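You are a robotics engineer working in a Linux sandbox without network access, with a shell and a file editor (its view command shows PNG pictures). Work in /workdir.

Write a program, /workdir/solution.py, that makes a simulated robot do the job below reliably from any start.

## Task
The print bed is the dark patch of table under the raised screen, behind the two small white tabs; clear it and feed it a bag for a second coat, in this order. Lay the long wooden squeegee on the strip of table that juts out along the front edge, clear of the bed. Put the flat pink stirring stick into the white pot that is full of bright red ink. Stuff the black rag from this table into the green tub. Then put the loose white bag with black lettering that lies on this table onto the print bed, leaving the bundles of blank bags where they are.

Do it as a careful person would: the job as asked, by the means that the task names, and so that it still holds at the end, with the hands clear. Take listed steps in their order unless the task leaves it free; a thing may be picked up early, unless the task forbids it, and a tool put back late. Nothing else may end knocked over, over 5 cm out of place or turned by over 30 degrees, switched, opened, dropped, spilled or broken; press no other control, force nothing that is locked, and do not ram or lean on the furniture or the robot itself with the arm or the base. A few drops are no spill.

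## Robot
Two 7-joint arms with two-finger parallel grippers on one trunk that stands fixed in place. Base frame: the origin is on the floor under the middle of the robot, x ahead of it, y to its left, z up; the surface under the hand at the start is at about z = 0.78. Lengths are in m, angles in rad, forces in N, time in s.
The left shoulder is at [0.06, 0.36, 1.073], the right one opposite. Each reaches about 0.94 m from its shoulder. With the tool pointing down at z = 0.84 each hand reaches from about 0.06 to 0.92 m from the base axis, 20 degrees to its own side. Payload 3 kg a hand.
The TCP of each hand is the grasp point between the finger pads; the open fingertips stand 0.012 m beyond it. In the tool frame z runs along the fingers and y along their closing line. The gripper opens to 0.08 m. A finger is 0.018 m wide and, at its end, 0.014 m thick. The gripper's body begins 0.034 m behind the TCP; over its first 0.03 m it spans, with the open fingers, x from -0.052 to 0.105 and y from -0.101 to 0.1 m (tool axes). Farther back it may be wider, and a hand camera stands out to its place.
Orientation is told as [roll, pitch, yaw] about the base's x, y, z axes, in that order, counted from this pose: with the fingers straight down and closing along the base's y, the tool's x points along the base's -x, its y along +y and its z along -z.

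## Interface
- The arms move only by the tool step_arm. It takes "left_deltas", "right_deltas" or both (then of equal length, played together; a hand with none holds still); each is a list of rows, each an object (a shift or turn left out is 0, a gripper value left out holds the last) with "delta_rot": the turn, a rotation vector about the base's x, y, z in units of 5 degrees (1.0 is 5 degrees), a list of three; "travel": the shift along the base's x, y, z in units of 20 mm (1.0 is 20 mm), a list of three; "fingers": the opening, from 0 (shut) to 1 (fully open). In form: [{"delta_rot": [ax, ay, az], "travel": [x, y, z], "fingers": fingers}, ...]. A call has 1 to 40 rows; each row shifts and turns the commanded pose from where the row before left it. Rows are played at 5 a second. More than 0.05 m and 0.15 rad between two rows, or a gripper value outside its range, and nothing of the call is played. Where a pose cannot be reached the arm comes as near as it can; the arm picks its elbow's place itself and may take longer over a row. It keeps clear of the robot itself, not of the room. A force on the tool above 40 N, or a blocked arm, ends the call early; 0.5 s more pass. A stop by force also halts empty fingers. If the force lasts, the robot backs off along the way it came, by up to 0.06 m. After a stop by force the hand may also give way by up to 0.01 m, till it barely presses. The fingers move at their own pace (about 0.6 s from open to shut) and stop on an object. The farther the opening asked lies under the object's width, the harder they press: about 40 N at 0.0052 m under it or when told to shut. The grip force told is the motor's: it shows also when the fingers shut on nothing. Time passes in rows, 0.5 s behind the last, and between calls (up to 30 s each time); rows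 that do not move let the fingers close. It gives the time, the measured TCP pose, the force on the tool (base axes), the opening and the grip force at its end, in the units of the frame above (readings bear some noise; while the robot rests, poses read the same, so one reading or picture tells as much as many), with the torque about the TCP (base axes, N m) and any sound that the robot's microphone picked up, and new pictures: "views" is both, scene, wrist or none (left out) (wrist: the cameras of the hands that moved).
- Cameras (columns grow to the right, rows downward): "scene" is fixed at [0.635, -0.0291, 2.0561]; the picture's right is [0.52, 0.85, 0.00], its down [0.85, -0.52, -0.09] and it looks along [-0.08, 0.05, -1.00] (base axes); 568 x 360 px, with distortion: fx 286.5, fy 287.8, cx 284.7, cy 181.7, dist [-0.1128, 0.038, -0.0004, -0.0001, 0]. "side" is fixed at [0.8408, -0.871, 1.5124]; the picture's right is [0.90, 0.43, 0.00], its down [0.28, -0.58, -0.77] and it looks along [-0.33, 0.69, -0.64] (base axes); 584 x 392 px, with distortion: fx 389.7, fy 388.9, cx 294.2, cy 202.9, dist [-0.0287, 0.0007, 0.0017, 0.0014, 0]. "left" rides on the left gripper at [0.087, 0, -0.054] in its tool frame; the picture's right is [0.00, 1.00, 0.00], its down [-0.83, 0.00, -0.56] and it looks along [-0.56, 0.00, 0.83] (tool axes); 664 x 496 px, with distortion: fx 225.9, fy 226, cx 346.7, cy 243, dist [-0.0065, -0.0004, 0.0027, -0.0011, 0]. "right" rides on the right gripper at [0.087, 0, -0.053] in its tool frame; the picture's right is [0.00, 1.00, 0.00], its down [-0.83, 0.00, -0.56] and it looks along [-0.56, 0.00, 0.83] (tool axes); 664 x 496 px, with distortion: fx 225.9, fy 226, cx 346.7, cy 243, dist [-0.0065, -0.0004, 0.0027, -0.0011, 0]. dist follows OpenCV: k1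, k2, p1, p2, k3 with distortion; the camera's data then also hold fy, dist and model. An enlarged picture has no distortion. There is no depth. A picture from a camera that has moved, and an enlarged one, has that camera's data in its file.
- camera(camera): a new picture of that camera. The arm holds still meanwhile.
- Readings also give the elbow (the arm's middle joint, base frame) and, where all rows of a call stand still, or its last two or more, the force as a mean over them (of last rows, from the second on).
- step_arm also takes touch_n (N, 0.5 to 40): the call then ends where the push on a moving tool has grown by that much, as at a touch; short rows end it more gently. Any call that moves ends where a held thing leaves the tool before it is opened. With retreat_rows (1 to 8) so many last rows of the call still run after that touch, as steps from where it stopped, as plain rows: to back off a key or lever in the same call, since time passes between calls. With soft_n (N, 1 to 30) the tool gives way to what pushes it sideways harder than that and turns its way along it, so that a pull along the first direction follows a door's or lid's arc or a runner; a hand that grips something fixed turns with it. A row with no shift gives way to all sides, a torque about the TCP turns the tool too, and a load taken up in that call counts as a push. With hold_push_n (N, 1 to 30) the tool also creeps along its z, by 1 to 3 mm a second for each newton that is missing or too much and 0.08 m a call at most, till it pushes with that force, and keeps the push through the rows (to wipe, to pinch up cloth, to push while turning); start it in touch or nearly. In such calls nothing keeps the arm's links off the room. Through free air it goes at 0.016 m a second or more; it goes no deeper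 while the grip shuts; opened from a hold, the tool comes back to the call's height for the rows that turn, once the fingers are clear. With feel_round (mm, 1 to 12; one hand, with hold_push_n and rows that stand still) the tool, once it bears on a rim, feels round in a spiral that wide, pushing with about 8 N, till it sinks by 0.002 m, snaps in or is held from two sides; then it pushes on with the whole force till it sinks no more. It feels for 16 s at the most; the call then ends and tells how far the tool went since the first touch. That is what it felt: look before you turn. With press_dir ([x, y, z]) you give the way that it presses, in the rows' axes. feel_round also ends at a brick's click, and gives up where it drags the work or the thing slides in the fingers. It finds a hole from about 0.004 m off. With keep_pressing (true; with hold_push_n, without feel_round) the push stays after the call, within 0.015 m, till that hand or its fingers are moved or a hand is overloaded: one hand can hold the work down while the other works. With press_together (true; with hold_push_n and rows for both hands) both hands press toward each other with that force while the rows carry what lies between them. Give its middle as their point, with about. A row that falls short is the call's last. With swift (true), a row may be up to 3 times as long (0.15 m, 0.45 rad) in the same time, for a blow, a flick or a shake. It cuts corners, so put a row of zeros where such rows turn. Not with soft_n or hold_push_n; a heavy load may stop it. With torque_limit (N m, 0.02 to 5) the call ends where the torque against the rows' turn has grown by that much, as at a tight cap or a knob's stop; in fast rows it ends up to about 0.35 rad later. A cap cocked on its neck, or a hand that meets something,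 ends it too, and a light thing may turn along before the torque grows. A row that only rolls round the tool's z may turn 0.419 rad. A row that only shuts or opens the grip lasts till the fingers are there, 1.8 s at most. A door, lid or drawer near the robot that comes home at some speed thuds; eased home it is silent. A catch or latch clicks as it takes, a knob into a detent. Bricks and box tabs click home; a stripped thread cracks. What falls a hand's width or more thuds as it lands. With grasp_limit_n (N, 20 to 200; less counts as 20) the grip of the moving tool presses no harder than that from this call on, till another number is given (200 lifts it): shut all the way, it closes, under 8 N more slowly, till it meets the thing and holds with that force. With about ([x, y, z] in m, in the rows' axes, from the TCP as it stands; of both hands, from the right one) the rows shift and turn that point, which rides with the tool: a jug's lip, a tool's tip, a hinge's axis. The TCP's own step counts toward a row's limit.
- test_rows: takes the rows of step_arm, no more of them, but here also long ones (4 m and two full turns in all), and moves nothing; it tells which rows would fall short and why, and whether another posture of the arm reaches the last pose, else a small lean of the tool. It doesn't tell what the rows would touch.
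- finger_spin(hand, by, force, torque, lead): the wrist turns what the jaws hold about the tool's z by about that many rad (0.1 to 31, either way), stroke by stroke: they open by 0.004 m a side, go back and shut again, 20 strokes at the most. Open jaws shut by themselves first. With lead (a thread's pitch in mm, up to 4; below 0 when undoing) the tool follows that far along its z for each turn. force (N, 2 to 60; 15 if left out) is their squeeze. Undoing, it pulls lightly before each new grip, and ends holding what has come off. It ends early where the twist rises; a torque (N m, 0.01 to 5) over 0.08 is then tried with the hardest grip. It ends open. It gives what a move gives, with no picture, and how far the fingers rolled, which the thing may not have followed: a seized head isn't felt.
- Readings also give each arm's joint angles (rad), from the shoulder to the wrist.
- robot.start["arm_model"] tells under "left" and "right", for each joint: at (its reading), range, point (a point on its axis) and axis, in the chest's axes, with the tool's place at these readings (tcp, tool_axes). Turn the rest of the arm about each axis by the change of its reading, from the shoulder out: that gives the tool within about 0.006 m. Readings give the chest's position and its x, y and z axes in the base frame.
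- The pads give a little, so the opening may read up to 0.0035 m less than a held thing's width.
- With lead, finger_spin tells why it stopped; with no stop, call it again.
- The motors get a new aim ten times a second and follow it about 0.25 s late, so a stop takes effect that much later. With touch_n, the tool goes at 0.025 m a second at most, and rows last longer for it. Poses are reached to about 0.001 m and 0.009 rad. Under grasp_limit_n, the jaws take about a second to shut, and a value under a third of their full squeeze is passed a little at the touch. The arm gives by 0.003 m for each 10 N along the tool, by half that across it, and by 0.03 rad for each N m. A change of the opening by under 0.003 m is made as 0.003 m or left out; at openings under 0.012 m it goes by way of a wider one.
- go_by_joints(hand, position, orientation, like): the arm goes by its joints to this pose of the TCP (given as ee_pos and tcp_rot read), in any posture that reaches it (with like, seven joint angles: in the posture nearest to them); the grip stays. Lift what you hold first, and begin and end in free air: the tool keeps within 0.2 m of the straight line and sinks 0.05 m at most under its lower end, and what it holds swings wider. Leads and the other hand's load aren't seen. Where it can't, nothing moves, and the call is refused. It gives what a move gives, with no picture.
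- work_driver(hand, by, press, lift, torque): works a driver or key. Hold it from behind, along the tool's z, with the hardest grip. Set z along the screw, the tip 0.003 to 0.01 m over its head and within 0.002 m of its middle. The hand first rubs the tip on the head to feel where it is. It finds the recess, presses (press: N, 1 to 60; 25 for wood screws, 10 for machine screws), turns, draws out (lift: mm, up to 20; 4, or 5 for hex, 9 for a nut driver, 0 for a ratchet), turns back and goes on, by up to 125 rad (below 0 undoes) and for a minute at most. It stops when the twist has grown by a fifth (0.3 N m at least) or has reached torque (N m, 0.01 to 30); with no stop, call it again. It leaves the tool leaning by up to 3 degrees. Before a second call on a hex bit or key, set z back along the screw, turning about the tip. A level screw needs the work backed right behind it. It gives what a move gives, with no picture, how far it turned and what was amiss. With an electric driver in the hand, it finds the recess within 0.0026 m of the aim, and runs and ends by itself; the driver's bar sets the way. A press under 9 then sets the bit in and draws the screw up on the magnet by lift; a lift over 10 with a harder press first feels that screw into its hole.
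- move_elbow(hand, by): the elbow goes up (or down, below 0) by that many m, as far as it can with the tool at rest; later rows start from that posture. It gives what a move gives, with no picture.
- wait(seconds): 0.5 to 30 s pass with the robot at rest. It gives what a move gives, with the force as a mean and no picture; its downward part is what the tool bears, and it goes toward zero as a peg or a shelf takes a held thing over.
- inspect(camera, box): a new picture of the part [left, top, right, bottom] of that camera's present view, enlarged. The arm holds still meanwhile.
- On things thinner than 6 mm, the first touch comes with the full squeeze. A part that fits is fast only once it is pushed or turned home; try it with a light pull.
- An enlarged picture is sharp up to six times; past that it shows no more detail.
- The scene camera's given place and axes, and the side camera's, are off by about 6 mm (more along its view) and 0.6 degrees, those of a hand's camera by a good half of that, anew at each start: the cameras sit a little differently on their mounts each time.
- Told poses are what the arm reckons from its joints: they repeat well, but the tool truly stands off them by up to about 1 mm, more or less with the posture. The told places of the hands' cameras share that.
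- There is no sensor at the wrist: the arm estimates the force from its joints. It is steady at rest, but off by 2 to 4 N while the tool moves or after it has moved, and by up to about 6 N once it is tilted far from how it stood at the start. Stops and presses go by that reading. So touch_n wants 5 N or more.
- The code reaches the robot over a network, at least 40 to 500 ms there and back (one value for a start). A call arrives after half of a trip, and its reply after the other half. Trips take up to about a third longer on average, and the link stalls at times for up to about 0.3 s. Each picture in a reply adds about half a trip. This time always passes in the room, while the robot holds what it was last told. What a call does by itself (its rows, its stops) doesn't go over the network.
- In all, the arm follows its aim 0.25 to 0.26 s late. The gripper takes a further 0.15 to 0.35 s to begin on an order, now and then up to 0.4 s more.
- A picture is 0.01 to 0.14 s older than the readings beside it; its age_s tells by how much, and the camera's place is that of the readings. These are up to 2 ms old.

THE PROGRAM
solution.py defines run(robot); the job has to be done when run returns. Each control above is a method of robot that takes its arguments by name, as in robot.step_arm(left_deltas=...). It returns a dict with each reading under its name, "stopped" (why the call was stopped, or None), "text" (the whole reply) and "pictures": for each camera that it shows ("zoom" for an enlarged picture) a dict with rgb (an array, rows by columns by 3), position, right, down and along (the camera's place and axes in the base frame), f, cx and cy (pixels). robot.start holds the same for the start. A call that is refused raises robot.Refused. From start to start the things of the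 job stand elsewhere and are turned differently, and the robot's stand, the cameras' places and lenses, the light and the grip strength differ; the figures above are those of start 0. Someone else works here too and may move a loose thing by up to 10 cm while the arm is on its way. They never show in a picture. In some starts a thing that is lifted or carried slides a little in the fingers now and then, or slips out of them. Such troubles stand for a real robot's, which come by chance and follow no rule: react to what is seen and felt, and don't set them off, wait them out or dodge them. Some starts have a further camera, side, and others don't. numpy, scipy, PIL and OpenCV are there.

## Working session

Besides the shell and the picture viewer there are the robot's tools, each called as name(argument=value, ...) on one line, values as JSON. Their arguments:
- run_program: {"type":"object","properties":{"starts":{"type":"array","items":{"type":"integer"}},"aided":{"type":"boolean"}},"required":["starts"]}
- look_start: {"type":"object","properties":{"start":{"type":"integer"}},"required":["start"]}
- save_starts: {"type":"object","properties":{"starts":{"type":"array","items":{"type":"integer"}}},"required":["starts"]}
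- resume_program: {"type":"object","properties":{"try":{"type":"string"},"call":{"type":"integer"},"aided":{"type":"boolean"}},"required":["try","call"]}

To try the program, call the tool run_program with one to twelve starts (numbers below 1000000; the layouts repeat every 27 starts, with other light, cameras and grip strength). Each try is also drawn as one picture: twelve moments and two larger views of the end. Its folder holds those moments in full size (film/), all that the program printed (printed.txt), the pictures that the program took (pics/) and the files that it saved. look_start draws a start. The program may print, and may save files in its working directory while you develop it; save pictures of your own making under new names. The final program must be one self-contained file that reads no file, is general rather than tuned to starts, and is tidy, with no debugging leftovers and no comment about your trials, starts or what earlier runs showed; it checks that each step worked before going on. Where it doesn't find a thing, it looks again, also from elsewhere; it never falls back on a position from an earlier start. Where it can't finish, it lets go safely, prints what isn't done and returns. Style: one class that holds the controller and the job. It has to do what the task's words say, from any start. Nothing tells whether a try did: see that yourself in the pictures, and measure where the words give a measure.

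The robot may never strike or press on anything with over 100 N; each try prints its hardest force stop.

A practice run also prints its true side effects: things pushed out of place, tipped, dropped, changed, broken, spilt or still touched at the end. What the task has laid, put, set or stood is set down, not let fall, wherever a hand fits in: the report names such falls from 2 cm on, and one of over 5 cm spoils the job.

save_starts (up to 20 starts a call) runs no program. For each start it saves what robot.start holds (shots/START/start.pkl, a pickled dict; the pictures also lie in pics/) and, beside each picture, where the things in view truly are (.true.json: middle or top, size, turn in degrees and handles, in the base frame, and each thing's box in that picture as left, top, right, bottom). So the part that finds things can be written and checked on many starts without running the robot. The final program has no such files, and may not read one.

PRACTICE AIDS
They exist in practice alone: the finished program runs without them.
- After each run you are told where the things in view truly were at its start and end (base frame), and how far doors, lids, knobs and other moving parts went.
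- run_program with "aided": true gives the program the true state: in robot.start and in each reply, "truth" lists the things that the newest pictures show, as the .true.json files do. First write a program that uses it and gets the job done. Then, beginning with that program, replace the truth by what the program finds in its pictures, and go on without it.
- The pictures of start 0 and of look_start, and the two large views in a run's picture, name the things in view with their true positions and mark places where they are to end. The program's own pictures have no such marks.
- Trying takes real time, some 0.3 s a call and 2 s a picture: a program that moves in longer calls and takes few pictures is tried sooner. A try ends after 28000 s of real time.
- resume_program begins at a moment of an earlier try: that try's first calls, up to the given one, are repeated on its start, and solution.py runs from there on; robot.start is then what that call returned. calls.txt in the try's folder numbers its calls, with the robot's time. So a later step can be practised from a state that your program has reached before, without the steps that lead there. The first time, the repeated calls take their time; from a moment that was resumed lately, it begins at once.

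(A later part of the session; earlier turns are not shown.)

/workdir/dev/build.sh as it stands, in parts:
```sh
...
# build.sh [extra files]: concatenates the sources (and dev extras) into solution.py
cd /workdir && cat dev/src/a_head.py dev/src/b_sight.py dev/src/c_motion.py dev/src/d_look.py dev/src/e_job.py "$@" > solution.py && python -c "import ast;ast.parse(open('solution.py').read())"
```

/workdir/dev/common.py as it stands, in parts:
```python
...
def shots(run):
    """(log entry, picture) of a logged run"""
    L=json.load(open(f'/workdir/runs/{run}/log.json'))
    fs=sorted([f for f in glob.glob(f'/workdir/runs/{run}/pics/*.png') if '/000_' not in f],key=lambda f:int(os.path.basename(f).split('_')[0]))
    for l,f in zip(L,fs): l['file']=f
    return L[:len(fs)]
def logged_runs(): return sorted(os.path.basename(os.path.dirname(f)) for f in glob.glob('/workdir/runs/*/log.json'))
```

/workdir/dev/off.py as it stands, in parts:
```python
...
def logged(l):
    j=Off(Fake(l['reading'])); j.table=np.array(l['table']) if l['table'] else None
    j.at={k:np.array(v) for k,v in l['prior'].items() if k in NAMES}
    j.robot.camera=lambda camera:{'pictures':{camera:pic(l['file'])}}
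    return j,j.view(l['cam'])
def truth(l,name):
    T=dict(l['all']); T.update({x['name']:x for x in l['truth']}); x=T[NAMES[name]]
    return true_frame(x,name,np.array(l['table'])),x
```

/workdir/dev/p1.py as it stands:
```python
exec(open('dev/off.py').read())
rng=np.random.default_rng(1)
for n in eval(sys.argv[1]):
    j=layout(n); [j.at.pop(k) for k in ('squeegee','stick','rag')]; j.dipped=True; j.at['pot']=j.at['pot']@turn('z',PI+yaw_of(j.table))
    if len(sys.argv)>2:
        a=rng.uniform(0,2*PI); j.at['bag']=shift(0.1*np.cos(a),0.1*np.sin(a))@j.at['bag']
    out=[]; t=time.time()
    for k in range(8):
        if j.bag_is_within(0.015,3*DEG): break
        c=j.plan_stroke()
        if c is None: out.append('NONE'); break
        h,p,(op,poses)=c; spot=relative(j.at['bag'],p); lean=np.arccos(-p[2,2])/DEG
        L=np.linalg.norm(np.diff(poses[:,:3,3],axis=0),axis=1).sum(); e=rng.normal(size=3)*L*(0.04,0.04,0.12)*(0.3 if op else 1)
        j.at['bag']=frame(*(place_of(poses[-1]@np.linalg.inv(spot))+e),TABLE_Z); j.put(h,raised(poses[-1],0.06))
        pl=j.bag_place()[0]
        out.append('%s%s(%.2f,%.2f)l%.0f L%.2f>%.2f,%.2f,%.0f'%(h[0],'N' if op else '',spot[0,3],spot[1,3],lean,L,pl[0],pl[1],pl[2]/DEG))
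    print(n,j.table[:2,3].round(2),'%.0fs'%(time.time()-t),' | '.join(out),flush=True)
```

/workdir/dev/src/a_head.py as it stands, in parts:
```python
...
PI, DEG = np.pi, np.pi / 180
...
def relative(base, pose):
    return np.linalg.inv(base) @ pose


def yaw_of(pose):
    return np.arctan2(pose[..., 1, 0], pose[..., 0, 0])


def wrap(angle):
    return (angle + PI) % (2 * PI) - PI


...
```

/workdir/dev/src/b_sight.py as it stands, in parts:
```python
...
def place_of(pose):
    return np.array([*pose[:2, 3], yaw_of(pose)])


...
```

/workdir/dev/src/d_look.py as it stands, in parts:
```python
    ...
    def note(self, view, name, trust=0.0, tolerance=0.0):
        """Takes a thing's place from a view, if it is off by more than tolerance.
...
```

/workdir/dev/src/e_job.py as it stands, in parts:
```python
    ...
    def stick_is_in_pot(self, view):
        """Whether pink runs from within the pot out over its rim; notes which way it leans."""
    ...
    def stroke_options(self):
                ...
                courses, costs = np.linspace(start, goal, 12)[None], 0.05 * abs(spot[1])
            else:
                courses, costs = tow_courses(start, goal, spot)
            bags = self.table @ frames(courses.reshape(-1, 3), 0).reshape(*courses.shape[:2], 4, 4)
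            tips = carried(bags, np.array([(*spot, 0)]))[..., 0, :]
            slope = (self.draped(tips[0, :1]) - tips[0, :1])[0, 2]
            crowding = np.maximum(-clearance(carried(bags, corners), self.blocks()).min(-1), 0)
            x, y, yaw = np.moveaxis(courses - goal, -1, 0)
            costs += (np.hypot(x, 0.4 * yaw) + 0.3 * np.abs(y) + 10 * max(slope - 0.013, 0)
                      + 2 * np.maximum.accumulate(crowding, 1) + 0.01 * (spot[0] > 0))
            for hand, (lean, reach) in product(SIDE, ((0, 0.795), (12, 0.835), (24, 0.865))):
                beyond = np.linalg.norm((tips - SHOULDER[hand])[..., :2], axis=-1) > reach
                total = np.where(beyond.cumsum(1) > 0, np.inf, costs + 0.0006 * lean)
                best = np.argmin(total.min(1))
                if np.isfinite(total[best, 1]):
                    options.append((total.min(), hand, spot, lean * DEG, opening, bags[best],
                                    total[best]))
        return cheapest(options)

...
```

```bash
cd /workdir && python dev/p1.py "[0,1,4,6,10,13,15,17,22,23,24,25,26]" moved; cat > dev/v4.py <<'EOF'
exec(open('dev/off.py').read())
def err(j,l,name):
    tr,x=truth(l,name); e=place_of(relative(tr,j.at[name])); 
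    if name in('squeegee','stick'): e[2]=(e[2]+PI/2)%PI-PI/2
    return '%s(%.0f,%.0f,%.0f)%s'%(name,e[0]*1000,e[1]*1000,e[2]/DEG if name not in('pot','tub') else 0,'' if name!='squeegee' or j.upright==(x['tilt']<45) else ' WRONGFORM')
for r in logged_runs():
    seen=set()
    for l in shots(r):
        w=l['what']; tag=r[4:]+' '+os.path.basename(l['file'])[:-4]+' '+w
        if w in('survey','survey cleared','stock','end','cleared') and (w,l['file'][-8:]) not in seen and (w.startswith('survey') or l['file'].endswith('scene.png')):
            seen.add((w,l['file'][-8:]))
            j,v=logged(l); j.at={}; out=[]
            for n in SHAPES:
                if n in('stick','rag') and w not in('survey','stock'): continue
                out.append(err(j,l,n) if j.note(v,n) else n+' NONE')
            print(tag,*out, 'inpot',j.stick_is_in_pot(v) if 'pot' in j.at else None)
        if w=='stick in pot':
            j,v=logged(l); j.note(v,'pot'); ok=j.stick_is_in_pot(v); d=np.array(truth(l,'stick')[1]['centre'][:2])-j.at['pot'][:2,3]
            print(tag,ok,round(wrap(yaw_of(j.at['pot'])-np.arctan2(d[1],d[0]))/DEG))
EOF
python dev/v4.py
```

```text
0 [ 0.74 -0.09] 1s r(-0.23,-0.12)l12 L0.62>0.04,0.03,84 | rN(-0.16,0.00)l0 L0.04>0.00,0.00,90
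1 [ 0.74 -0.14] 1s r(-0.23,0.07)l0 L0.88>-0.05,0.01,96 | rN(-0.16,-0.00)l0 L0.04>0.00,-0.00,90
4 [ 0.79 -0.14] 1s l(-0.23,0.16)l12 L0.26>0.00,0.58,84 | NONE
6 [ 0.74 -0.19] 1s l(-0.23,0.16)l12 L0.30>-0.01,0.53,90 | r(-0.23,0.08)l0 L0.56>-0.01,0.05,85 | rN(-0.16,0.00)l0 L0.06>-0.00,-0.00,90
10 [0.73 0.46] 2s l(-0.23,-0.16)l12 L0.46>0.09,0.21,61 | l(-0.23,0.12)l0 L0.30>0.01,0.02,91 | lN(-0.16,0.00)l0 L0.03>0.00,-0.00,90
13 [ 0.79 -0.14] 2s l(-0.23,0.16)l12 L0.04>0.06,0.58,55 | l(-0.23,-0.16)l24 L0.20>0.02,0.43,49 | r(-0.23,0.07)l0 L0.59>-0.00,0.01,90
15 [0.74 0.01] 1s l(-0.23,0.16)l0 L0.32>0.01,0.33,89 | l(-0.16,-0.00)l24 L0.35>0.01,-0.00,92
17 [ 0.74 -0.19] 1s r(-0.23,-0.07)l0 L0.55>0.06,-0.00,79 | rN(-0.16,0.00)l0 L0.03>-0.00,0.00,90
22 [0.74 0.01] 1s r(-0.23,-0.07)l12 L0.54>0.02,0.02,84 | rN(-0.16,-0.00)l0 L0.02>0.00,0.00,90
23 [ 0.79 -0.19] 1s l(-0.23,0.16)l0 L0.11>0.04,0.60,64 | NONE
24 [ 0.74 -0.19] 1s r(-0.23,-0.12)l12 L0.61>0.00,0.02,88 | rN(-0.16,0.00)l0 L0.02>-0.00,-0.00,90
25 [0.74 0.11] 2s l(-0.23,0.16)l0 L0.25>-0.00,0.56,82 | l(-0.23,-0.08)l0 L0.54>-0.01,0.10,76 | l(-0.16,0.06)l0 L0.13>-0.00,0.00,90
26 [ 0.84 -0.14] 2s l(-0.23,0.16)l12 L0.31>-0.00,0.51,90 | l(-0.23,0.07)l12 L0.27>-0.04,0.24,93 | r(-0.23,-0.07)l24 L0.32>-0.00,-0.02,90 | rN(-0.16,0.00)l0 L0.02>-0.00,0.00,90
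start0 004_scene stock pot(16,4,0) tub(19,11,0) squeegee(2,14,1) stick(13,11,1) rag(11,11,-3) bag NONE inpot False
start0 057_right stick in pot True 7
start0 132_scene end pot(16,4,0) tub(19,11,0) squeegee NONE bag(10,-12,1) inpot True
start1 004_scene stock pot(6,0,0) tub(2,0,0) squeegee(6,3,-0) stick(-8,1,0) rag(8,-5,84) bag(5,-11,-1) inpot False
start1 009_right survey pot(-0,2,0) tub(0,6,0) squeegee(-2,4,0) stick(2,-5,1) rag(-6,4,-5) bag(2,-4,-2) inpot False
start1 057_left stick in pot True 15
start1 088_scene cleared pot(6,0,0) tub(2,0,0) squeegee(3,2,-2) bag(5,-11,-1) inpot True
start1 093_right survey cleared pot(-1,2,0) tub(0,6,0) squeegee(1,2,0) bag(2,-3,-1) inpot True
start1 142_scene end pot(6,0,0) tub(2,0,0) squeegee(3,2,-1) bag(-2,-2,-0) inpot True
start10 004_scene stock pot(-12,-8,0) tub(-9,-7,0) squeegee(-13,4,-0) stick(13,2,1) rag(-16,4,-4) bag NONE inpot False
start10 009_left survey pot(-3,-2,0) tub(2,5,0) squeegee(2,1,-0) stick(-1,-1,1) rag(-8,3,-4) bag(0,0,-1) inpot False
start10 058_left stick in pot True 15
start10 087_scene cleared pot(-12,-8,0) tub(-9,-7,0) squeegee(2,12,1) bag NONE inpot True
start10 092_left survey cleared pot(-3,-3,0) tub(1,3,0) squeegee(1,1,0) bag(-1,-4,-1) inpot True
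start10 635_scene end pot(-12,-8,0) tub(-9,-6,0) squeegee(2,12,1) bag(6,13,-1) inpot True
start11 004_scene stock pot(14,4,0) tub(8,5,0) squeegee(5,13,0) stick(-10,-9,-0) rag(14,0,86) bag(254,52,131) inpot False
start11 010_right survey pot(1,-0,0) tub(5,9,0) squeegee(-2,1,0) stick(2,-2,0) rag(-5,5,174) bag(0,-4,-1) inpot False
start11 060_left stick in pot True 7
start11 091_scene cleared pot(13,4,0) tub(8,5,0) squeegee(-6,12,-1) bag(254,52,-49) inpot True
start11 096_right survey cleared pot(1,-1,0) tub(4,9,0) squeegee(-0,1,1) bag(-0,-4,-1) inpot True
start11 145_scene end pot(13,4,0) tub(8,5,0) squeegee(-6,12,-1) bag(1,-7,-1) inpot True
start2 004_scene stock pot(-7,-15,0) tub(-7,-12,0) squeegee(-11,14,-0) stick NONE rag(-17,-14,177) bag NONE inpot False
start2 009_right survey pot(-7,7,0) tub(-4,6,0) squeegee(10,-0,-0) stick(3,2,0) rag(-14,-0,-4) bag(2,-3,-2) inpot False
start2 060_right stick in pot True 8
start2 089_scene cleared pot(-7,-14,0) tub(-7,-12,0) squeegee(-15,8,-0) bag NONE inpot True
start2 094_right survey cleared pot(-7,6,0) tub(-4,6,0) squeegee(4,10,-0) bag(2,-1,-2) inpot True
start2 142_scene end pot(-7,-14,0) tub(-7,-12,0) squeegee(-15,8,-0) bag(-15,12,0) inpot True
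start25 004_scene stock pot(1,3,0) tub(-1,-0,0) squeegee(9,1,-1) stick(6,-5,0) rag(-5,-3,176) bag(257,53,131) inpot False
start25 010_right survey pot(-2,-1,0) tub(-2,3,0) squeegee(-1,-0,-1) stick(-7,-2,0) rag(-11,1,177) bag(-7,-2,-0) inpot False
start25 071_left stick in pot True -10
start25 101_scene cleared pot(1,2,0) tub(-1,-0,0) squeegee(4,-4,-0) bag(258,52,131) inpot True
start25 106_right survey cleared pot(-3,1,0) tub(-2,2,0) squeegee(2,-5,0) bag(-7,-2,0) inpot False
start25 141_scene end pot(1,2,0) tub(-1,-0,0) squeegee(4,-4,-1) bag(2,1,-0) inpot True
start7 004_scene stock pot(-6,4,0) tub(1,7,0) squeegee(-1,-2,-1) stick(3,2,-0) rag(-9,1,176) bag(3,-1,-1) inpot False
start7 009_right survey pot(-1,-1,0) tub(1,2,0) squeegee(2,3,-3) stick(5,6,0) rag(-13,-2,175) bag(-7,-1,-0) inpot False
start7 081_right stick in pot True 3
start7 108_scene cleared pot(-6,4,0) tub(0,6,0) squeegee(0,-9,-1) bag(4,-1,-1) inpot True
start7 113_right survey cleared pot(-1,-2,0) tub(2,1,0) squeegee(6,-6,-1) bag(-7,-5,-1) inpot False
start7 159_scene end pot(-6,4,0) tub(1,7,0) squeegee(-1,-9,-1) bag(5,8,-0) inpot True
```

```bash
cd /workdir && python - <<'EOF'
s=open('dev/src/e_job.py').read()
s=s.replace('''            costs += (np.hypot(x, 0.4 * yaw) + 0.3 * np.abs(y) + 10 * max(slope - 0.013, 0)
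                      + 2 * np.maximum.accumulate(crowding, 1) + 0.01 * (spot[0] > 0))''','''            costs += (np.hypot(x, 0.4 * yaw) + 0.3 * np.abs(y) + np.maximum(y - 0.46, 0)
                      + 2 * np.maximum.accumulate(crowding, 1) + 5 * max(slope - 0.013, 0)
                      + 0.01 * (spot[0] > 0))''')
s=s.replace('''                if np.isfinite(total[best, 1]):''','''                if total[best].min() < total[best, 0]:''')
open('dev/src/e_job.py','w').write(s)
EOF
sed -i 's/rng=np.random.default_rng(1)/rng=np.random.default_rng(int(sys.argv[2]) if len(sys.argv)>2 else 1)/' dev/p1.py; python dev/p1.py "range(27)" 1 | cut -c1-220;  python dev/p1.py "range(27)" 2 | grep -E "NONE|\|.*\|.*\|.*\|"
```

```text
0 [ 0.74 -0.09] 1s r(-0.23,-0.08)l0 L0.63>0.02,0.02,85 | rN(-0.16,-0.00)l0 L0.02>0.00,0.00,90
1 [ 0.74 -0.14] 1s r(-0.23,-0.08)l0 L0.68>0.01,0.01,90
2 [ 0.74 -0.09] 1s r(-0.23,-0.08)l0 L0.63>-0.00,-0.01,86 | rN(-0.16,0.00)l0 L0.01>0.00,0.00,90
3 [ 0.74 -0.09] 1s l(-0.23,0.16)l12 L0.83>-0.11,0.09,103 | r(-0.16,-0.12)l0 L0.15>-0.03,-0.02,92 | rN(-0.16,0.00)l0 L0.03>-0.00,-0.00,90
4 [ 0.79 -0.14] 1s l(-0.23,0.16)l0 L0.35>-0.03,0.49,89 | r(-0.23,0.07)l0 L0.56>-0.05,0.04,99 | rN(-0.16,0.00)l0 L0.05>0.00,-0.00,90
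5 [ 0.79 -0.14] 1s l(-0.23,0.16)l12 L0.04>0.06,0.58,55 | NONE
6 [ 0.74 -0.19] 1s l(-0.23,0.12)l12 L0.37>-0.06,0.45,95 | r(-0.16,0.00)l0 L0.49>-0.00,-0.01,92
7 [ 0.74 -0.09] 1s r(-0.23,-0.08)l0 L0.59>0.01,-0.01,93 | rN(-0.16,-0.00)l0 L0.02>-0.00,0.00,90
8 [ 0.79 -0.14] 1s r(-0.23,-0.07)l12 L0.59>-0.01,-0.02,83 | rN(-0.16,0.00)l0 L0.04>0.00,0.00,90
9 [ 0.74 -0.09] 1s r(-0.23,-0.07)l12 L0.62>0.00,-0.02,90 | rN(-0.16,0.00)l0 L0.02>0.00,-0.00,90
10 [0.73 0.46] 2s l(-0.16,0.06)l12 L0.12>-0.09,0.56,67 | l(-0.23,-0.08)l0 L0.45>0.03,0.16,86 | l(-0.23,0.07)l0 L0.19>-0.01,0.01,89 | lN(-0.16,0.00)l0 L0.02>0.00,-0.00,90
11 [ 0.74 -0.09] 1s r(-0.23,-0.08)l0 L0.62>0.02,0.01,87 | rN(-0.16,0.00)l0 L0.01>-0.00,0.00,90
12 [ 0.74 -0.19] 2s l(-0.23,0.16)l0 L0.11>0.02,0.61,65 | l(-0.23,0.16)l12 L0.03>0.03,0.60,68 | NONE
13 [ 0.79 -0.14] 1s l(-0.23,0.07)l0 L0.56>-0.13,0.24,96 | r(-0.16,-0.06)l12 L0.33>0.00,-0.00,92
14 [ 0.79 -0.09] 1s l(-0.23,0.07)l24 L0.58>-0.06,0.21,98 | r(-0.23,-0.08)l12 L0.22>0.01,-0.00,89
15 [0.74 0.01] 1s l(-0.23,0.16)l0 L0.89>-0.10,0.07,110 | r(-0.16,-0.13)l12 L0.14>-0.04,-0.04,99 | rN(-0.16,0.00)l0 L0.04>-0.00,0.00,90
16 [ 0.79 -0.14] 1s r(-0.23,-0.08)l12 L0.55>-0.04,0.01,98 | rN(-0.16,0.00)l0 L0.03>-0.00,-0.00,90
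17 [ 0.74 -0.19] 1s r(-0.23,0.13)l12 L0.38>-0.06,0.46,101 | r(-0.16,0.00)l12 L0.47>-0.01,0.03,91 | rN(-0.16,-0.00)l0 L0.03>-0.00,-0.00,90
18 [ 0.74 -0.14] 1s r(-0.23,-0.12)l12 L0.66>-0.02,-0.03,96 | rN(-0.16,0.00)l0 L0.03>-0.00,-0.00,90
19 [ 0.79 -0.14] 2s l(-0.23,0.13)l0 L0.37>-0.07,0.46,96 | r(-0.16,0.00)l24 L0.50>-0.02,0.01,90 | rN(-0.16,-0.00)l0 L0.02>-0.00,-0.00,90
20 [ 0.74 -0.09] 2s l(-0.23,0.16)l12 L0.84>-0.15,0.09,93 | r(-0.16,-0.13)l12 L0.22>-0.02,-0.00,95 | rN(-0.16,0.00)l0 L0.01>-0.00,0.00,90
21 [ 0.74 -0.09] 1s l(-0.23,0.16)l12 L0.83>-0.04,0.09,101 | r(-0.16,-0.12)l12 L0.13>0.00,-0.00,90
22 [0.74 0.01] 1s l(-0.23,0.08)l24 L0.83>-0.06,-0.05,101 | rN(-0.16,0.00)l0 L0.06>-0.00,-0.00,90
23 [ 0.79 -0.19] 2s l(-0.23,0.16)l0 L0.37>-0.04,0.46,90 | r(-0.23,-0.07)l24 L0.50>0.05,0.04,82 | rN(-0.16,0.00)l0 L0.05>-0.00,0.00,90
24 [ 0.74 -0.19] 1s r(-0.23,-0.08)l0 L0.58>-0.01,0.02,94 | rN(-0.16,0.00)l0 L0.02>-0.00,0.00,90
25 [0.74 0.11] 2s l(-0.23,-0.08)l12 L0.46>-0.00,0.18,86 | l(-0.16,0.00)l0 L0.18>0.01,0.02,89 | rN(-0.16,0.00)l0 L0.03>0.00,-0.00,90
26 [ 0.84 -0.14] 1s l(-0.23,0.16)l12 L0.08>0.06,0.57,61 | NONE
1 [ 0.74 -0.14] 1s NONE
13 [ 0.79 -0.14] 1s l(-0.23,0.16)l12 L0.08>0.05,0.62,60 | NONE
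26 [ 0.84 -0.14] 1s l(-0.23,0.16)l12 L0.08>0.05,0.57,61 | NONE
```

```bash
cd /workdir && ls . dev dev/src && wc -l dev/src/* && cat dev/build.sh && cat dev/src/a_head.py dev/src/b_sight.py
```

```text
.:
dev
out
pics
runs
shots
solution.py
start0

dev:
base.py
build.sh
build_aided.sh
bx.sh
common.py
e1.py
e2.py
e3.py
e4.py
e5.py
e6.py
e7.py
kin.py
mont.py
off.py
p1.py
shim.py
show.py
src
t1.py
t10.py
t11.py
t12.py
t13.py
t2.py
t3.py
t4.py
t5.py
t6.py
t7.py
t8.py
t9.py
v1.py
v2.py
v3.py
v4.py
vc.py
x1.py
x2.py
xbag.py

dev/src:
a_head.py
b_sight.py
c_motion.py
d_look.py
e_job.py
  224 dev/src/a_head.py
  304 dev/src/b_sight.py
  216 dev/src/c_motion.py
  158 dev/src/d_look.py
  519 dev/src/e_job.py
 1421 total
#!/bin/sh
# build.sh [extra files]: concatenates the sources (and dev extras) into solution.py
cd /workdir && cat dev/src/a_head.py dev/src/b_sight.py dev/src/c_motion.py dev/src/d_look.py dev/src/e_job.py "$@" > solution.py && python -c "import ast;ast.parse(open('solution.py').read())"
"""Clears the print bed of a screen-printing table and feeds it a bag for a second coat.

Things are found by fitting their shapes to the pictures: roughly from afar, then with the hand's
own camera just before the hand acts. Every step is checked in a new picture and repeated if need
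be. Poses are 4 x 4 matrices in the base frame; lengths are in m and angles in rad.
"""
from itertools import product

import cv2
import numpy as np
from scipy.spatial.transform import Rotation

PI, DEG = np.pi, np.pi / 180
TABLE_Z = 0.78

# The table in its own frame: origin in the middle of the print bed, x toward the screen.
# Areas are (x from, x to, y from, y to); fixtures add the height to keep above.
BED = (-0.205, 0.205, -0.285, 0.285)
TABS = ((-0.2025, -0.126), (-0.2005, 0.116))
STRIP = (-0.537, -0.297, -1.147, 0.243)
TOP = ((-0.54, 0.37, -1.155, 0.245), (-0.4, 0.37, 0.24, 1.0))
BUNDLE = (-0.19, 0.23, 0.37, 0.95, 0.04)
FIXTURES = (BUNDLE,
            (0.275, 0.50, -0.32, 0.30, 0.75),       # raised screen
            (-0.07, 0.37, -1.15, -0.35, 0.25),      # bottles and tool tin
            (-0.26, -0.07, -0.75, -0.41, 0.12),     # cans and pots
            (-1.50, 0.50, 1.10, 1.60, 0.50))        # drying rack
OVERLOOKS = ((-0.2, -0.05), (-0.3, -0.3), (-0.2, 0.3), (-0.08, -0.05))

# The things: length, width and height, or the radii at rim and foot and the height.
SQUEEGEE = (0.295, 0.024, 0.082)
STICK = (0.17, 0.028, 0.007)
RAG = (0.15, 0.12, 0.02)
BAG = (0.556, 0.392, 0.0)
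POT = (0.043, 0.037, 0.095)
TUB = (0.069, 0.052, 0.11)

# The robot.
SIDE = {"left": 1, "right": -1}
SHOULDER = {hand: np.array([0.06, 0.36 * side, 1.073]) for hand, side in SIDE.items()}
UPPER_ARM, FOREARM, WRIST_BACK, WRIST_ASIDE = 0.327, 0.393, 0.207, 0.088
SPAN = (0.26, 0.713)                                # usable distance from shoulder to wrist
YAW_RANGE = 168 * DEG                               # to either side of the hand's middle yaw
DOWN = np.diag([-1.0, 1.0, -1.0, 1.0])
FINGERTIP = 0.012
CAMERA = np.array([0.087, 0.0, -0.054])
HAND_POINTS = np.array(
    [(x * half, y, z) for x, y, (half, z) in product(
        (-1, 0, 1), np.linspace(-0.1, 0.1, 7), ((0.022, -0.034), (0.03, -0.07), (0.03, -0.125)))]
    + list(product((0.068, 0.105), (-0.022, 0.022), (-0.034, -0.075)))
    + list(product((-0.052,), (-0.025, 0.025), (-0.05, -0.12))))
FINGER_POINTS = np.array(list(product((-0.009, 0.009), (-0.054, -0.04, 0.04, 0.054), (FINGERTIP,))))
ARM_RADII = np.array([0.05, 0.06, 0.085, 0.07, 0.07])


class Setback(Exception):
    """A step did not go as planned and has to be begun anew."""


def shift(x=0.0, y=0.0, z=0.0):
    pose = np.eye(4)
    pose[:3, 3] = x, y, z
    return pose


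def turn(axis, angle):
    pose = np.eye(4)
    i, j = {"x": (1, 2), "y": (2, 0), "z": (0, 1)}[axis]
    pose[i, i] = pose[j, j] = np.cos(angle)
    pose[j, i], pose[i, j] = np.sin(angle), -np.sin(angle)
    return pose


def frame(x, y, yaw=0.0, z=0.0):
    return shift(x, y, z) @ turn("z", yaw)


def tool(x, y, z, yaw, lean=0.0):
    """A TCP pose whose camera looks along yaw; a positive lean lifts the camera."""
    return frame(x, y, yaw, z) @ turn("y", lean) @ DOWN


def touching(x, y, yaw, lean):
    """A TCP pose with the fingertips just on the table."""
    return tool(x, y, FINGERTIP * np.cos(lean) + 0.009 * abs(np.sin(lean)) + 0.001, yaw, lean)


def raised(pose, by):
    return shift(z=by) @ pose


def relative(base, pose):
    return np.linalg.inv(base) @ pose


def yaw_of(pose):
    return np.arctan2(pose[..., 1, 0], pose[..., 0, 0])


def wrap(angle):
    return (angle + PI) % (2 * PI) - PI


def gap(a, b):
    """The distance and the angle between two poses."""
    step = relative(a, b)
    return np.linalg.norm(step[:3, 3]), np.arccos(np.clip((np.trace(step) - 2) / 2, -1, 1))


def carried(poses, points):
    """Points given in the frame of one or many poses, in the base frame."""
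    return points @ np.swapaxes(poses[..., :3, :3], -1, -2) + poses[..., None, :3, 3]


def grid(*axes):
    return np.array(list(product(*(np.atleast_1d(axis) for axis in axes))), float)


def spread(half, count):
    return np.linspace(-half, half, count)


def within(area, points, margin=0.0):
    x, y = points[..., 0], points[..., 1]
    return ((x > area[0] + margin) & (x < area[1] - margin)
            & (y > area[2] + margin) & (y < area[3] - margin))


def within_any(areas, points):
    return np.any([within(area, points) for area in areas], 0)


def cheapest(options):
    return sorted(options, key=lambda option: option[0])


def clearance(points, blocks):
    """Distance from points to the nearest upright block (x, y, yaw, half sides, rounding, top)."""
    x, y, yaw, half_x, half_y, rounding, top = blocks.T
    dx, dy = points[..., 0, None] - x, points[..., 1, None] - y
    along = np.abs(dx * np.cos(yaw) + dy * np.sin(yaw)) - half_x
    across = np.abs(dy * np.cos(yaw) - dx * np.sin(yaw)) - half_y
    aside = (np.hypot(np.maximum(along, 0), np.maximum(across, 0))
             + np.minimum(np.maximum(along, across), 0) - rounding)
    above = points[..., 2, None] - top
    return (np.hypot(np.maximum(aside, 0), np.maximum(above, 0))
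            + np.minimum(np.maximum(aside, above), 0)).min(-1)


def arm_shape(hand, poses):
    """The middles of the balls that cover wrist and forearm, and the shoulder-to-wrist distance."""
    tcp, axis = poses[..., :3, 3], poses[..., :3, 2]
    back = tcp - WRIST_BACK * axis
    inward = SHOULDER[hand] - back + (0, 0, 0.1)
    inward -= (inward * axis).sum(-1, keepdims=True) * axis
    wrist = back + WRIST_ASIDE * inward / np.linalg.norm(inward, axis=-1, keepdims=True)
    line = wrist - SHOULDER[hand]
    span = np.linalg.norm(line, axis=-1, keepdims=True)
    line = line / span
    upward = (0, 0, 1) - line[..., 2:] * line
    upward /= np.linalg.norm(upward, axis=-1, keepdims=True)
    ahead = np.clip((span ** 2 + UPPER_ARM ** 2 - FOREARM ** 2) / (2 * span), -UPPER_ARM, UPPER_ARM)
    elbow = SHOULDER[hand] + ahead * line + np.sqrt(UPPER_ARM ** 2 - ahead ** 2) * upward
    balls = (tcp - 0.15 * axis, back, wrist, 0.75 * wrist + 0.25 * elbow, (wrist + elbow) / 2)
    return np.stack(balls, -2), span[..., 0]


def to_polar(hand, poses):
    """Radius, bearing and height about the shoulder, yaw from the wrist's middle, and tilt."""
    offset, axis = poses[..., :3, 3] - SHOULDER[hand], poses[..., :3, 2]
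    bearing = np.arctan2(offset[..., 1], offset[..., 0])
    tilt = np.cross((0, 0, -1), axis)
    sine = np.linalg.norm(tilt, axis=-1, keepdims=True)
    tilt *= np.arctan2(sine, -axis[..., 2:]) / np.maximum(sine, 1e-9)
    upright = Rotation.from_rotvec(-tilt).as_matrix() @ poses[..., :3, :3] @ DOWN[:3, :3]
    yaw = wrap(yaw_of(upright) - bearing + SIDE[hand] * PI / 4)
    return np.stack([np.hypot(offset[..., 0], offset[..., 1]), bearing, offset[..., 2], yaw,
                     tilt[..., 0], tilt[..., 1]], -1)


def from_polar(hand, polar):
    radius, bearing, height, yaw, tilt_x, tilt_y = polar.T
    zero = np.zeros_like(yaw)
    tilt = Rotation.from_rotvec(np.stack([tilt_x, tilt_y, zero], -1))
    swing = Rotation.from_rotvec(np.stack([zero, zero, yaw + bearing - SIDE[hand] * PI / 4], -1))
    poses = np.tile(np.eye(4), (len(polar), 1, 1))
    poses[:, :3, :3] = (tilt * swing).as_matrix() @ DOWN[:3, :3]
    poses[:, :3, 3] = SHOULDER[hand] + np.stack(
        [radius * np.cos(bearing), radius * np.sin(bearing), height], -1)
    return poses


def sweep(hand, stops, step, swing):
    """The poses of a move through the stops that arcs round the shoulder and spares the wrist."""
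    polar = to_polar(hand, np.array(stops))
    path = [polar[:1]]
    for a, b in zip(polar, polar[1:]):
        d = b - a
        length = np.linalg.norm([d[0], d[1] * max(a[0], b[0]), d[2]])
        angle = np.linalg.norm([d[3] + d[1], d[4], d[5]])
        count = int(np.ceil(max(length / step, angle / swing, 1)))
        path.append(np.linspace(a, b, count + 1)[1:])
    return from_polar(hand, np.vstack(path))


def strain(hand, poses):
    """How near poses come to the limits of the arm: 0 at ease, infinite beyond them."""
    span, yaw = arm_shape(hand, poses)[1], np.abs(to_polar(hand, poses)[..., 3])
    cost = (np.maximum(span - SPAN[1] + 0.025, 0) / 0.025) ** 2
    cost = cost + (np.maximum(SPAN[0] + 0.06 - span, 0) / 0.06) ** 2
    cost = cost + (np.maximum(yaw - YAW_RANGE + 0.6, 0) / 0.6) ** 2
    return np.where((span < SPAN[0]) | (span > SPAN[1]) | (yaw > YAW_RANGE), np.inf, cost)


def drawn_in(hand, pose):
    """The pose, moved toward or away from the shoulder till the arm reaches it with ease."""
    outward = (pose[:3, 3] - SHOULDER[hand]) * (1, 1, 0)
    outward /= np.linalg.norm(outward)
    for _ in range(4):
        span = arm_shape(hand, pose)[1]
        pose = shift(*outward * (np.clip(span, SPAN[0] + 0.02, SPAN[1] - 0.008) - span)) @ pose
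    return pose


def ramp(value, low, high):
    return np.clip((value - low) / (high - low), 0, 1)


def frames(places, z=TABLE_Z):
    """The frames of many (x, y, yaw)."""
    poses = np.tile(shift(z=z), (len(places), 1, 1))
    poses[:, :2, 3] = places[:, :2]
    poses[:, 0, 0] = poses[:, 1, 1] = np.cos(places[:, 2])
    poses[:, 1, 0], poses[:, 0, 1] = np.sin(places[:, 2]), -np.sin(places[:, 2])
    return poses


def place_of(pose):
    return np.array([*pose[:2, 3], yaw_of(pose)])


def project(view, points):
    """The pixels of points; those behind the camera fall outside the picture."""
    spots = points.astype(np.float32) @ view["matrix"][:, :3].T + view["matrix"][:, 3]
    return np.clip(spots[..., :2] / np.maximum(spots[..., 2:], 1e-3), -4000, 4000)


def sample(view, cue, points):
    """How well the picture has the colour at these points, and whether they are in sight."""
    pixels = project(view, points).reshape(-1, 2)
    pixels = np.resize(pixels, (-(-len(pixels) // 1000), 1000, 2))
    values = cv2.remap(cv2.merge([view[cue], view["seen"]]), pixels, None, cv2.INTER_LINEAR)
    values = values.reshape(-1, 2)[:points[..., 0].size].reshape(*points.shape[:-1], 2)
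    return values[..., 0], values[..., 1] > 0.9


def make_view(picture, covers=(), correction=np.eye(4)):
    """A picture's projection and its maps of the colours that matter, each from 0 to 1.

    Whatever lies behind the convex point sets in covers counts as not seen.
    """
    lens = np.array([[picture["f"], 0, picture["cx"]],
                     [0, picture.get("fy", picture["f"]), picture["cy"]], [0, 0, 1]])
    rgb = np.asarray(picture["rgb"], np.float32)
    pixels = cv2.undistort(np.dstack([rgb, np.ones_like(rgb[..., 0])]), lens,
                           np.array(picture.get("dist", np.zeros(5)), float))
    camera = np.eye(4)
    camera[:3] = np.array([picture[key] for key in ("right", "down", "along", "position")]).T
    camera = correction @ camera
    view = {"eye": camera[:3, 3], "matrix": np.float32(lens @ np.linalg.inv(camera)[:3]),
            "seen": pixels[..., 3].copy()}
    for cover in covers:
        hull = cv2.convexHull(project(view, cover).astype(np.int32))
        cv2.fillConvexPoly(view["seen"], hull, 0)
        cv2.polylines(view["seen"], [hull], True, 0, 14)
    logs = np.log(cv2.GaussianBlur(pixels[..., :3], (0, 0), 0.7) + 4)
    light, red, blue = logs.mean(-1), logs[..., 0] - logs[..., 1], logs[..., 2] - logs[..., 1]
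    brown = (view["seen"] > 0.9) & (np.abs(red - 0.13) < 0.08) & (np.abs(blue + 0.19) < 0.08)
    light -= np.percentile(light[brown], 30) if brown.sum() > 1000 else np.median(light)
    hue = blue / np.maximum(red, 0.1)
    grey = ramp(np.abs(red), 0.3, 0.18) * ramp(np.abs(blue), 0.4, 0.25)
    view.update(
        light=ramp(light, 0.35, 0.95),
        white=ramp(light, 0.6, 0.95) * grey,
        black=ramp(light, -0.35, -0.7) * grey * ramp(blue - red, -0.25, -0.1),
        edge=cv2.dilate(ramp(np.hypot(*np.gradient(light)), 0.02, 0.1), np.ones((2, 2))),
        rubber=ramp(blue - red, -0.22, -0.08) * grey,
        wood=(ramp(light, 0.1, 0.6) * ramp(light, 1.25, 1.05) * ramp(blue - red, -0.5, -0.36)
              * ramp(blue - red, 0.05, -0.1) * ramp(red, -0.1, 0)),
        pink=ramp(red, 0.2, 0.45) * ramp(hue, 0.17, 0.28) * ramp(light, -0.9, -0.6),
        red=ramp(red, 0.5, 1.0) * ramp(hue, 0.3, 0.22) * ramp(light, -0.8, -0.45),
        green=ramp(red, -0.2, -0.5) * ramp(blue, -0.3, -0.7))
    view["print"] = cv2.morphologyEx(view["white"], cv2.MORPH_BLACKHAT, np.ones((15, 15)))
    return view


def table_pixels(view, table):
    """Which pixels of a view show the table top."""
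    rows, columns = np.indices(view["seen"].shape)
    spots = (np.dstack([columns, rows, np.ones_like(rows)])
             @ np.linalg.inv(view["matrix"] @ table[:, [0, 1, 3]]).T)
    return within_any(TOP, spots[..., :2] / np.maximum(spots[..., 2:], 1e-6))


def without(view, cue):
    """The view with all of that colour counted as in the way."""
    return {**view, "seen": view["seen"] * (cv2.dilate(view[cue], np.ones((7, 7))) < 0.5)}


def field_margin(poses, points):
    """By what angle the points lie within the clear field of the hand's camera, at the least."""
    x, y, z = np.moveaxis(carried(np.linalg.inv(poses), points) - CAMERA, -1, 0)
    ahead, aside = np.arctan2(-x, z), np.arctan2(np.abs(y), np.hypot(x, z))
    return np.min([ahead + 12 * DEG, 50 * DEG - ahead, 48 * DEG - aside], (0, -1))


def hand_covers(pose, opening):
    """The parts of a hand that are in its own camera's way."""
    body = grid((-0.05, 0.022), spread(0.2, 2), -0.034)
    fingers = [np.vstack([grid(spread(0.011, 2), opening / 2 + np.array([0, 0.015]), (-0.01, 0.013)),
                          grid(spread(0.016, 2), opening / 2 + np.array([0.01, 0.05]), -0.034)])
               * (1, side, 1) for side in (-1, 1)]
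    return [carried(pose, part) for part in (body, *fingers)]


def arm_covers(hand, pose, elbow):
    """Hulls round the links of an arm."""
    joints = [SHOULDER[hand] - (0, 0, 0.3), SHOULDER[hand], elbow, arm_shape(hand, pose)[0][2]]
    ball = 0.06 * np.vstack([np.eye(3), -np.eye(3), grid(*[spread(0.6, 2)] * 3)])
    return ([np.vstack([a + ball, b + ball]) for a, b in zip(joints, joints[1:])]
            + [np.vstack([joints[-1] + ball, carried(pose, np.vstack([HAND_POINTS, FINGER_POINTS]))])])


def outline(corners, height, count=64):
    """Points round an anticlockwise polygon, denser on short edges, and their outward normals."""
    corners = np.array(corners, float)
    edges = np.roll(corners, -1, 0) - corners
    lengths = np.linalg.norm(edges, axis=1)
    shares = lengths ** 0.3
    along = (np.arange(count) + 0.5) / count * shares.sum()
    index = np.searchsorted(shares.cumsum(), along)
    part = 1 - (shares.cumsum()[index] - along) / shares[index]
    points, way = corners[index] + edges[index] * part[:, None], edges[index] / lengths[index, None]
    return np.c_[points, np.full(count, height)], np.c_[way[:, 1], -way[:, 0], np.zeros(count)]


def rectangle(length, width, y=0.0):
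    return np.array([(1, -1), (1, 1), (-1, 1), (-1, -1)]) * (length / 2, width / 2) + (0, y)


def circle(radius, count=24):
    angles = np.arange(count) * 2 * PI / count
    return radius * np.c_[np.cos(angles), np.sin(angles)]


def shape(cue, corners, top, margin, turns, least, foot=None, marks=()):
    """How a thing looks: of that colour within its outline, and not so a margin beyond it.

    The outline lies at the height top and, where its wall is seen, at foot (scale, height).
    The thing looks the same again after turns; it counts as found from the quality least on.
    Marks are (colour, weight, points) that tell which way round it lies.
    """
    points, normals = outline(corners, top)
    feet = None if foot is None else points * (foot[0], foot[0], 0) + (0, 0, foot[1])
    return dict(cue=cue, points=points, normals=normals, feet=feet, margin=margin, turns=turns,
                least=least, marks=marks, size=np.linalg.norm(corners, axis=1).max())


STICK_HALF = [(-STICK[0] / 2, -0.009), (0.025, -0.009), (STICK[0] / 2, -STICK[1] / 2)]
STANDING = shape("wood", rectangle(*SQUEEGEE[:2]), 0.075, 0.009, PI, 0.35, foot=(1, 0.055))
LYING = shape("wood", rectangle(SQUEEGEE[0], 0.05, 0.016), 0.02, 0.009, 2 * PI, 0.35,
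              marks=[(cue, weight, grid(spread(0.13, 20), y, 0.01)) for cue, weight, y
                     in (("rubber", 0.15, -0.031), ("edge", -0.15, -0.031), ("edge", 0.15, -0.041))])
SHAPES = {
    "pot": [shape("red", circle(POT[0] - 0.004), POT[2], 0.012, 0, 0.35)],
    "tub": [shape("green", circle(TUB[0]), TUB[2], 0.012, 0, 0.35, foot=(TUB[1] / TUB[0], 0))],
    "squeegee": [STANDING, LYING],
    "stick": [shape("pink", STICK_HALF + [(x, -y) for x, y in STICK_HALF[::-1]], 0.005, 0.006,
                    2 * PI, 0.35)],
    "rag": [shape("black", rectangle(0.135, 0.115), 0.008, 0.03, PI, 0.45),
            shape("black", circle(0.045), 0.015, 0.03, 0, 0.45)],
    "bag": [shape("white", rectangle(*BAG[:2]), 0.002, 0.014, 2 * PI, 0.25,
                  marks=[("print", 0.4, grid((-0.036, -0.022, -0.008), spread(0.15, 16), 0.002)),
                         ("print", 0.1, grid(-0.209, spread(0.03, 5), 0.002))])],
}


def likeness(view, look, poses, lay=np.asarray):
    """For a shape in each pose: the shares of its outline that match and that are in sight."""
    edge = carried(poses, look["points"])
    normals = look["normals"] @ np.swapaxes(poses[:, :3, :3], 1, 2)
    if look["feet"] is not None:
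        feet = carried(poses, look["feet"])
        wall = np.cross(np.cross(edge - feet, normals), edge - feet)
        edge = np.where(((view["eye"] - edge) * wall).sum(-1, keepdims=True) > 0, feet, edge)
    edge, match, sight = lay(edge), 0.0, 0.0
    for margin in look["margin"] * np.array([0.35, 1.0]):
        inside, seen_inside = sample(view, look["cue"], edge - margin * normals)
        outside, seen_outside = sample(view, look["cue"], edge + margin * normals)
        seen = seen_inside & seen_outside
        match += (seen * (inside - outside)).mean(-1) / 2
        sight += seen.mean(-1) / 2
    return match, sight


def quality(match, sight):
    """From 0 to 1: how well the part in sight matches, but less where that part is small."""
    return match / (0.85 * sight + 0.15)


def search(score, seeds, steps, tries=4):
    """The parameters that score highest, sought in ever finer steps round the best seeds."""
    values = np.concatenate([score(part) for part in np.array_split(seeds, len(seeds) // 4000 + 1)])
    offsets = grid(*(spread(step, 5) if step else 0 for step in steps))
    results = []
    for _ in range(tries):
        best = seeds[np.argmax(values)]
        values[(np.abs(seeds - best) <= 2.5 * np.array(steps)).all(1)] = -np.inf
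        for scale in 0.55 ** np.arange(6):
            trials = best + scale * offsets
            scores = score(trials)
            best = trials[np.argmax(scores)]
        results.append((scores.max(), best))
    return max(results, key=lambda result: result[0])[1]


def find_shape(view, look, middle, reach, cost, lay=np.asarray):
    """The (quality, sight, frame) of a shape's best match within reach of a middle.

    What a place costs is taken off; from a cost of 1 on it is ruled out.
    """
    step = 1.6 * look["margin"]
    swing = 1.3 * step / look["size"] if look["turns"] else 0

    def score(places):
        poses = frames(places)
        value = quality(*likeness(view, look, poses, lay)) - cost(poses[:, :3, 3])
        for cue, weight, points in look["marks"]:
            value += weight * np.multiply(*sample(view, cue, lay(carried(poses, points)))).mean(-1)
        return value

    steps = step * np.arange(-(reach // step), reach // step + 1)
    spots = middle + grid(steps, steps, 0)
    probe = np.c_[np.r_[circle(0.7 * step, 4), circle(0.04, 8)], np.full(12, look["points"][0, 2])]
    coloured = np.multiply(*sample(view, look["cue"], spots[:, None] + probe)).max(1) > 0.4
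    spots = spots[coloured & (cost(spots) < 1)]
    if not len(spots):
        return 0.0, 0.0, None
    yaws = np.arange(0, look["turns"], swing) if swing else [0.0]
    seeds = np.c_[np.repeat(spots[:, :2], len(yaws), 0), np.tile(yaws, len(spots))]
    pose = frames(search(score, seeds, (step, step, swing))[None])
    match, sight = likeness(view, look, pose, lay)
    return quality(match, sight)[0], sight[0], pose[0]


def table_look():
    """The borders between light and dark on the table: its edges, the white paper and the tabs."""
    tab = np.array([(0, -0.02), (0, 0.02), (-0.037, 0.02), (-0.052, 0.012), (-0.052, -0.012),
                    (-0.037, -0.02)])
    parts = [outline(tab + corner, 0, 20) for corner in TABS]
    for a, b in (((-0.54, -1.155), (-0.54, -0.4)), ((0.368, -1.155), (-0.54, -1.155)),
                 ((0.368, -0.4), (0.368, -1.155)), ((0.25, 0.525), (0.36, 0.525)),
                 ((-0.41, 1.0), (-0.41, 0.525))):
        count = int(np.linalg.norm(np.subtract(a, b)) / 0.05) + 2
        parts.append([part[:count] for part in outline([a, b], 0, 2 * count)])
    points, normals = map(np.vstack, zip(*parts))
    return dict(cue="light", points=points, normals=normals, feet=None, margin=0.014)


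def guess_table(views):
    """The rough frame of the table, by its light and dark parts as seen from high above."""
    def area(x0, x1, y0, y1):
        return grid(np.arange(x0, x1, 0.06), np.arange(y0, y1, 0.06), 0)

    light = np.vstack([area(-0.38, 0.35, 0.56, 1.0), area(-0.16, 0.21, 0.4, 0.55),
                       area(-0.69, -0.56, -1.1, -0.45), area(0.4, 0.53, -1.1, -0.5)])
    dark = np.vstack([area(-0.51, 0.58, -0.24, 0.2), area(-0.51, -0.3, -1.12, -0.5),
                      area(-0.27, 0.35, -1.12, -1.0), area(0.28, 0.35, 0.26, 0.5)])

    def score(places):
        total = 0.0
        for view, (sign, points) in product(views, ((1, light), (-1, dark))):
            value, seen = sample(view, "light", carried(frames(places), points))
            total += sign * (seen * (value - 0.5)).mean(-1) / len(views)
        return total

    seeds = grid(np.arange(0.3, 1.2, 0.06), np.arange(-0.8, 0.8, 0.06), np.arange(-1.3, 1.3, 0.1))
    return frames(search(score, seeds, (0.06, 0.06, 0.1))[None])[0]


def fit_table(views, guess, reach):
    """The (quality, frame) of the table's borders within reach of a guess."""
    look, start = table_look(), place_of(guess)

    def totals(places):
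        return np.sum([likeness(view, look, frames(places)) for view in views], 0)

    def score(places):
        match, sight = totals(places)
        return match - 0.25 * sight - 0.02 * np.abs(places[:, 2] - start[2]) / reach

    steps = np.arange(-reach, reach + 0.001, 0.012)
    place = search(score, start + grid(steps, steps, steps), (0.012, 0.012, 0.012))[None]
    return quality(*totals(place))[0], frames(place)[0]


def tow_courses(start, goal, spot, count=200, steps=32):
    """Random courses (x, y, yaw) of the bag while a spot of it is drawn toward its goal.

    The bag swings in behind the spot like a trailer. With each place comes the effort so far,
    which is great where the bag is pushed.
    """
    arm = complex(*spot)
    ends = [complex(x, y) + arm * np.exp(1j * yaw) for x, y, yaw in (start, goal)]
    scatter = np.array([0, 0.2, 0.2, 0.03]) * (abs(ends[1] - ends[0]) + 0.05)
    noise = np.random.default_rng(0).normal(size=(count, 4, 2)) @ (1, 1j)
    t = np.linspace(0, 1, steps)
    paths = ((np.linspace(*ends, 4) + scatter * noise)
             @ np.array([(1 - t) ** 3, 3 * t * (1 - t) ** 2, 3 * t ** 2 * (1 - t), t ** 3]))
    yaws, effort = np.full(paths.shape, start[2]), np.full(paths.shape, 0.01)
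    for i in range(steps - 1):
        pull = (paths[:, i + 1] - paths[:, i]) * np.conj(arm * np.exp(1j * yaws[:, i]))
        yaws[:, i + 1] = yaws[:, i] + pull.imag / (abs(arm) ** 2 + (BAG[0] ** 2 + BAG[1] ** 2) / 12)
        effort[:, i + 1] = effort[:, i] + (0.03 * abs(pull) + np.maximum(-pull.real, 0)) / abs(arm)
    middles = paths - arm * np.exp(1j * yaws)
    return np.stack([middles.real, middles.imag, yaws], -1), effort
```

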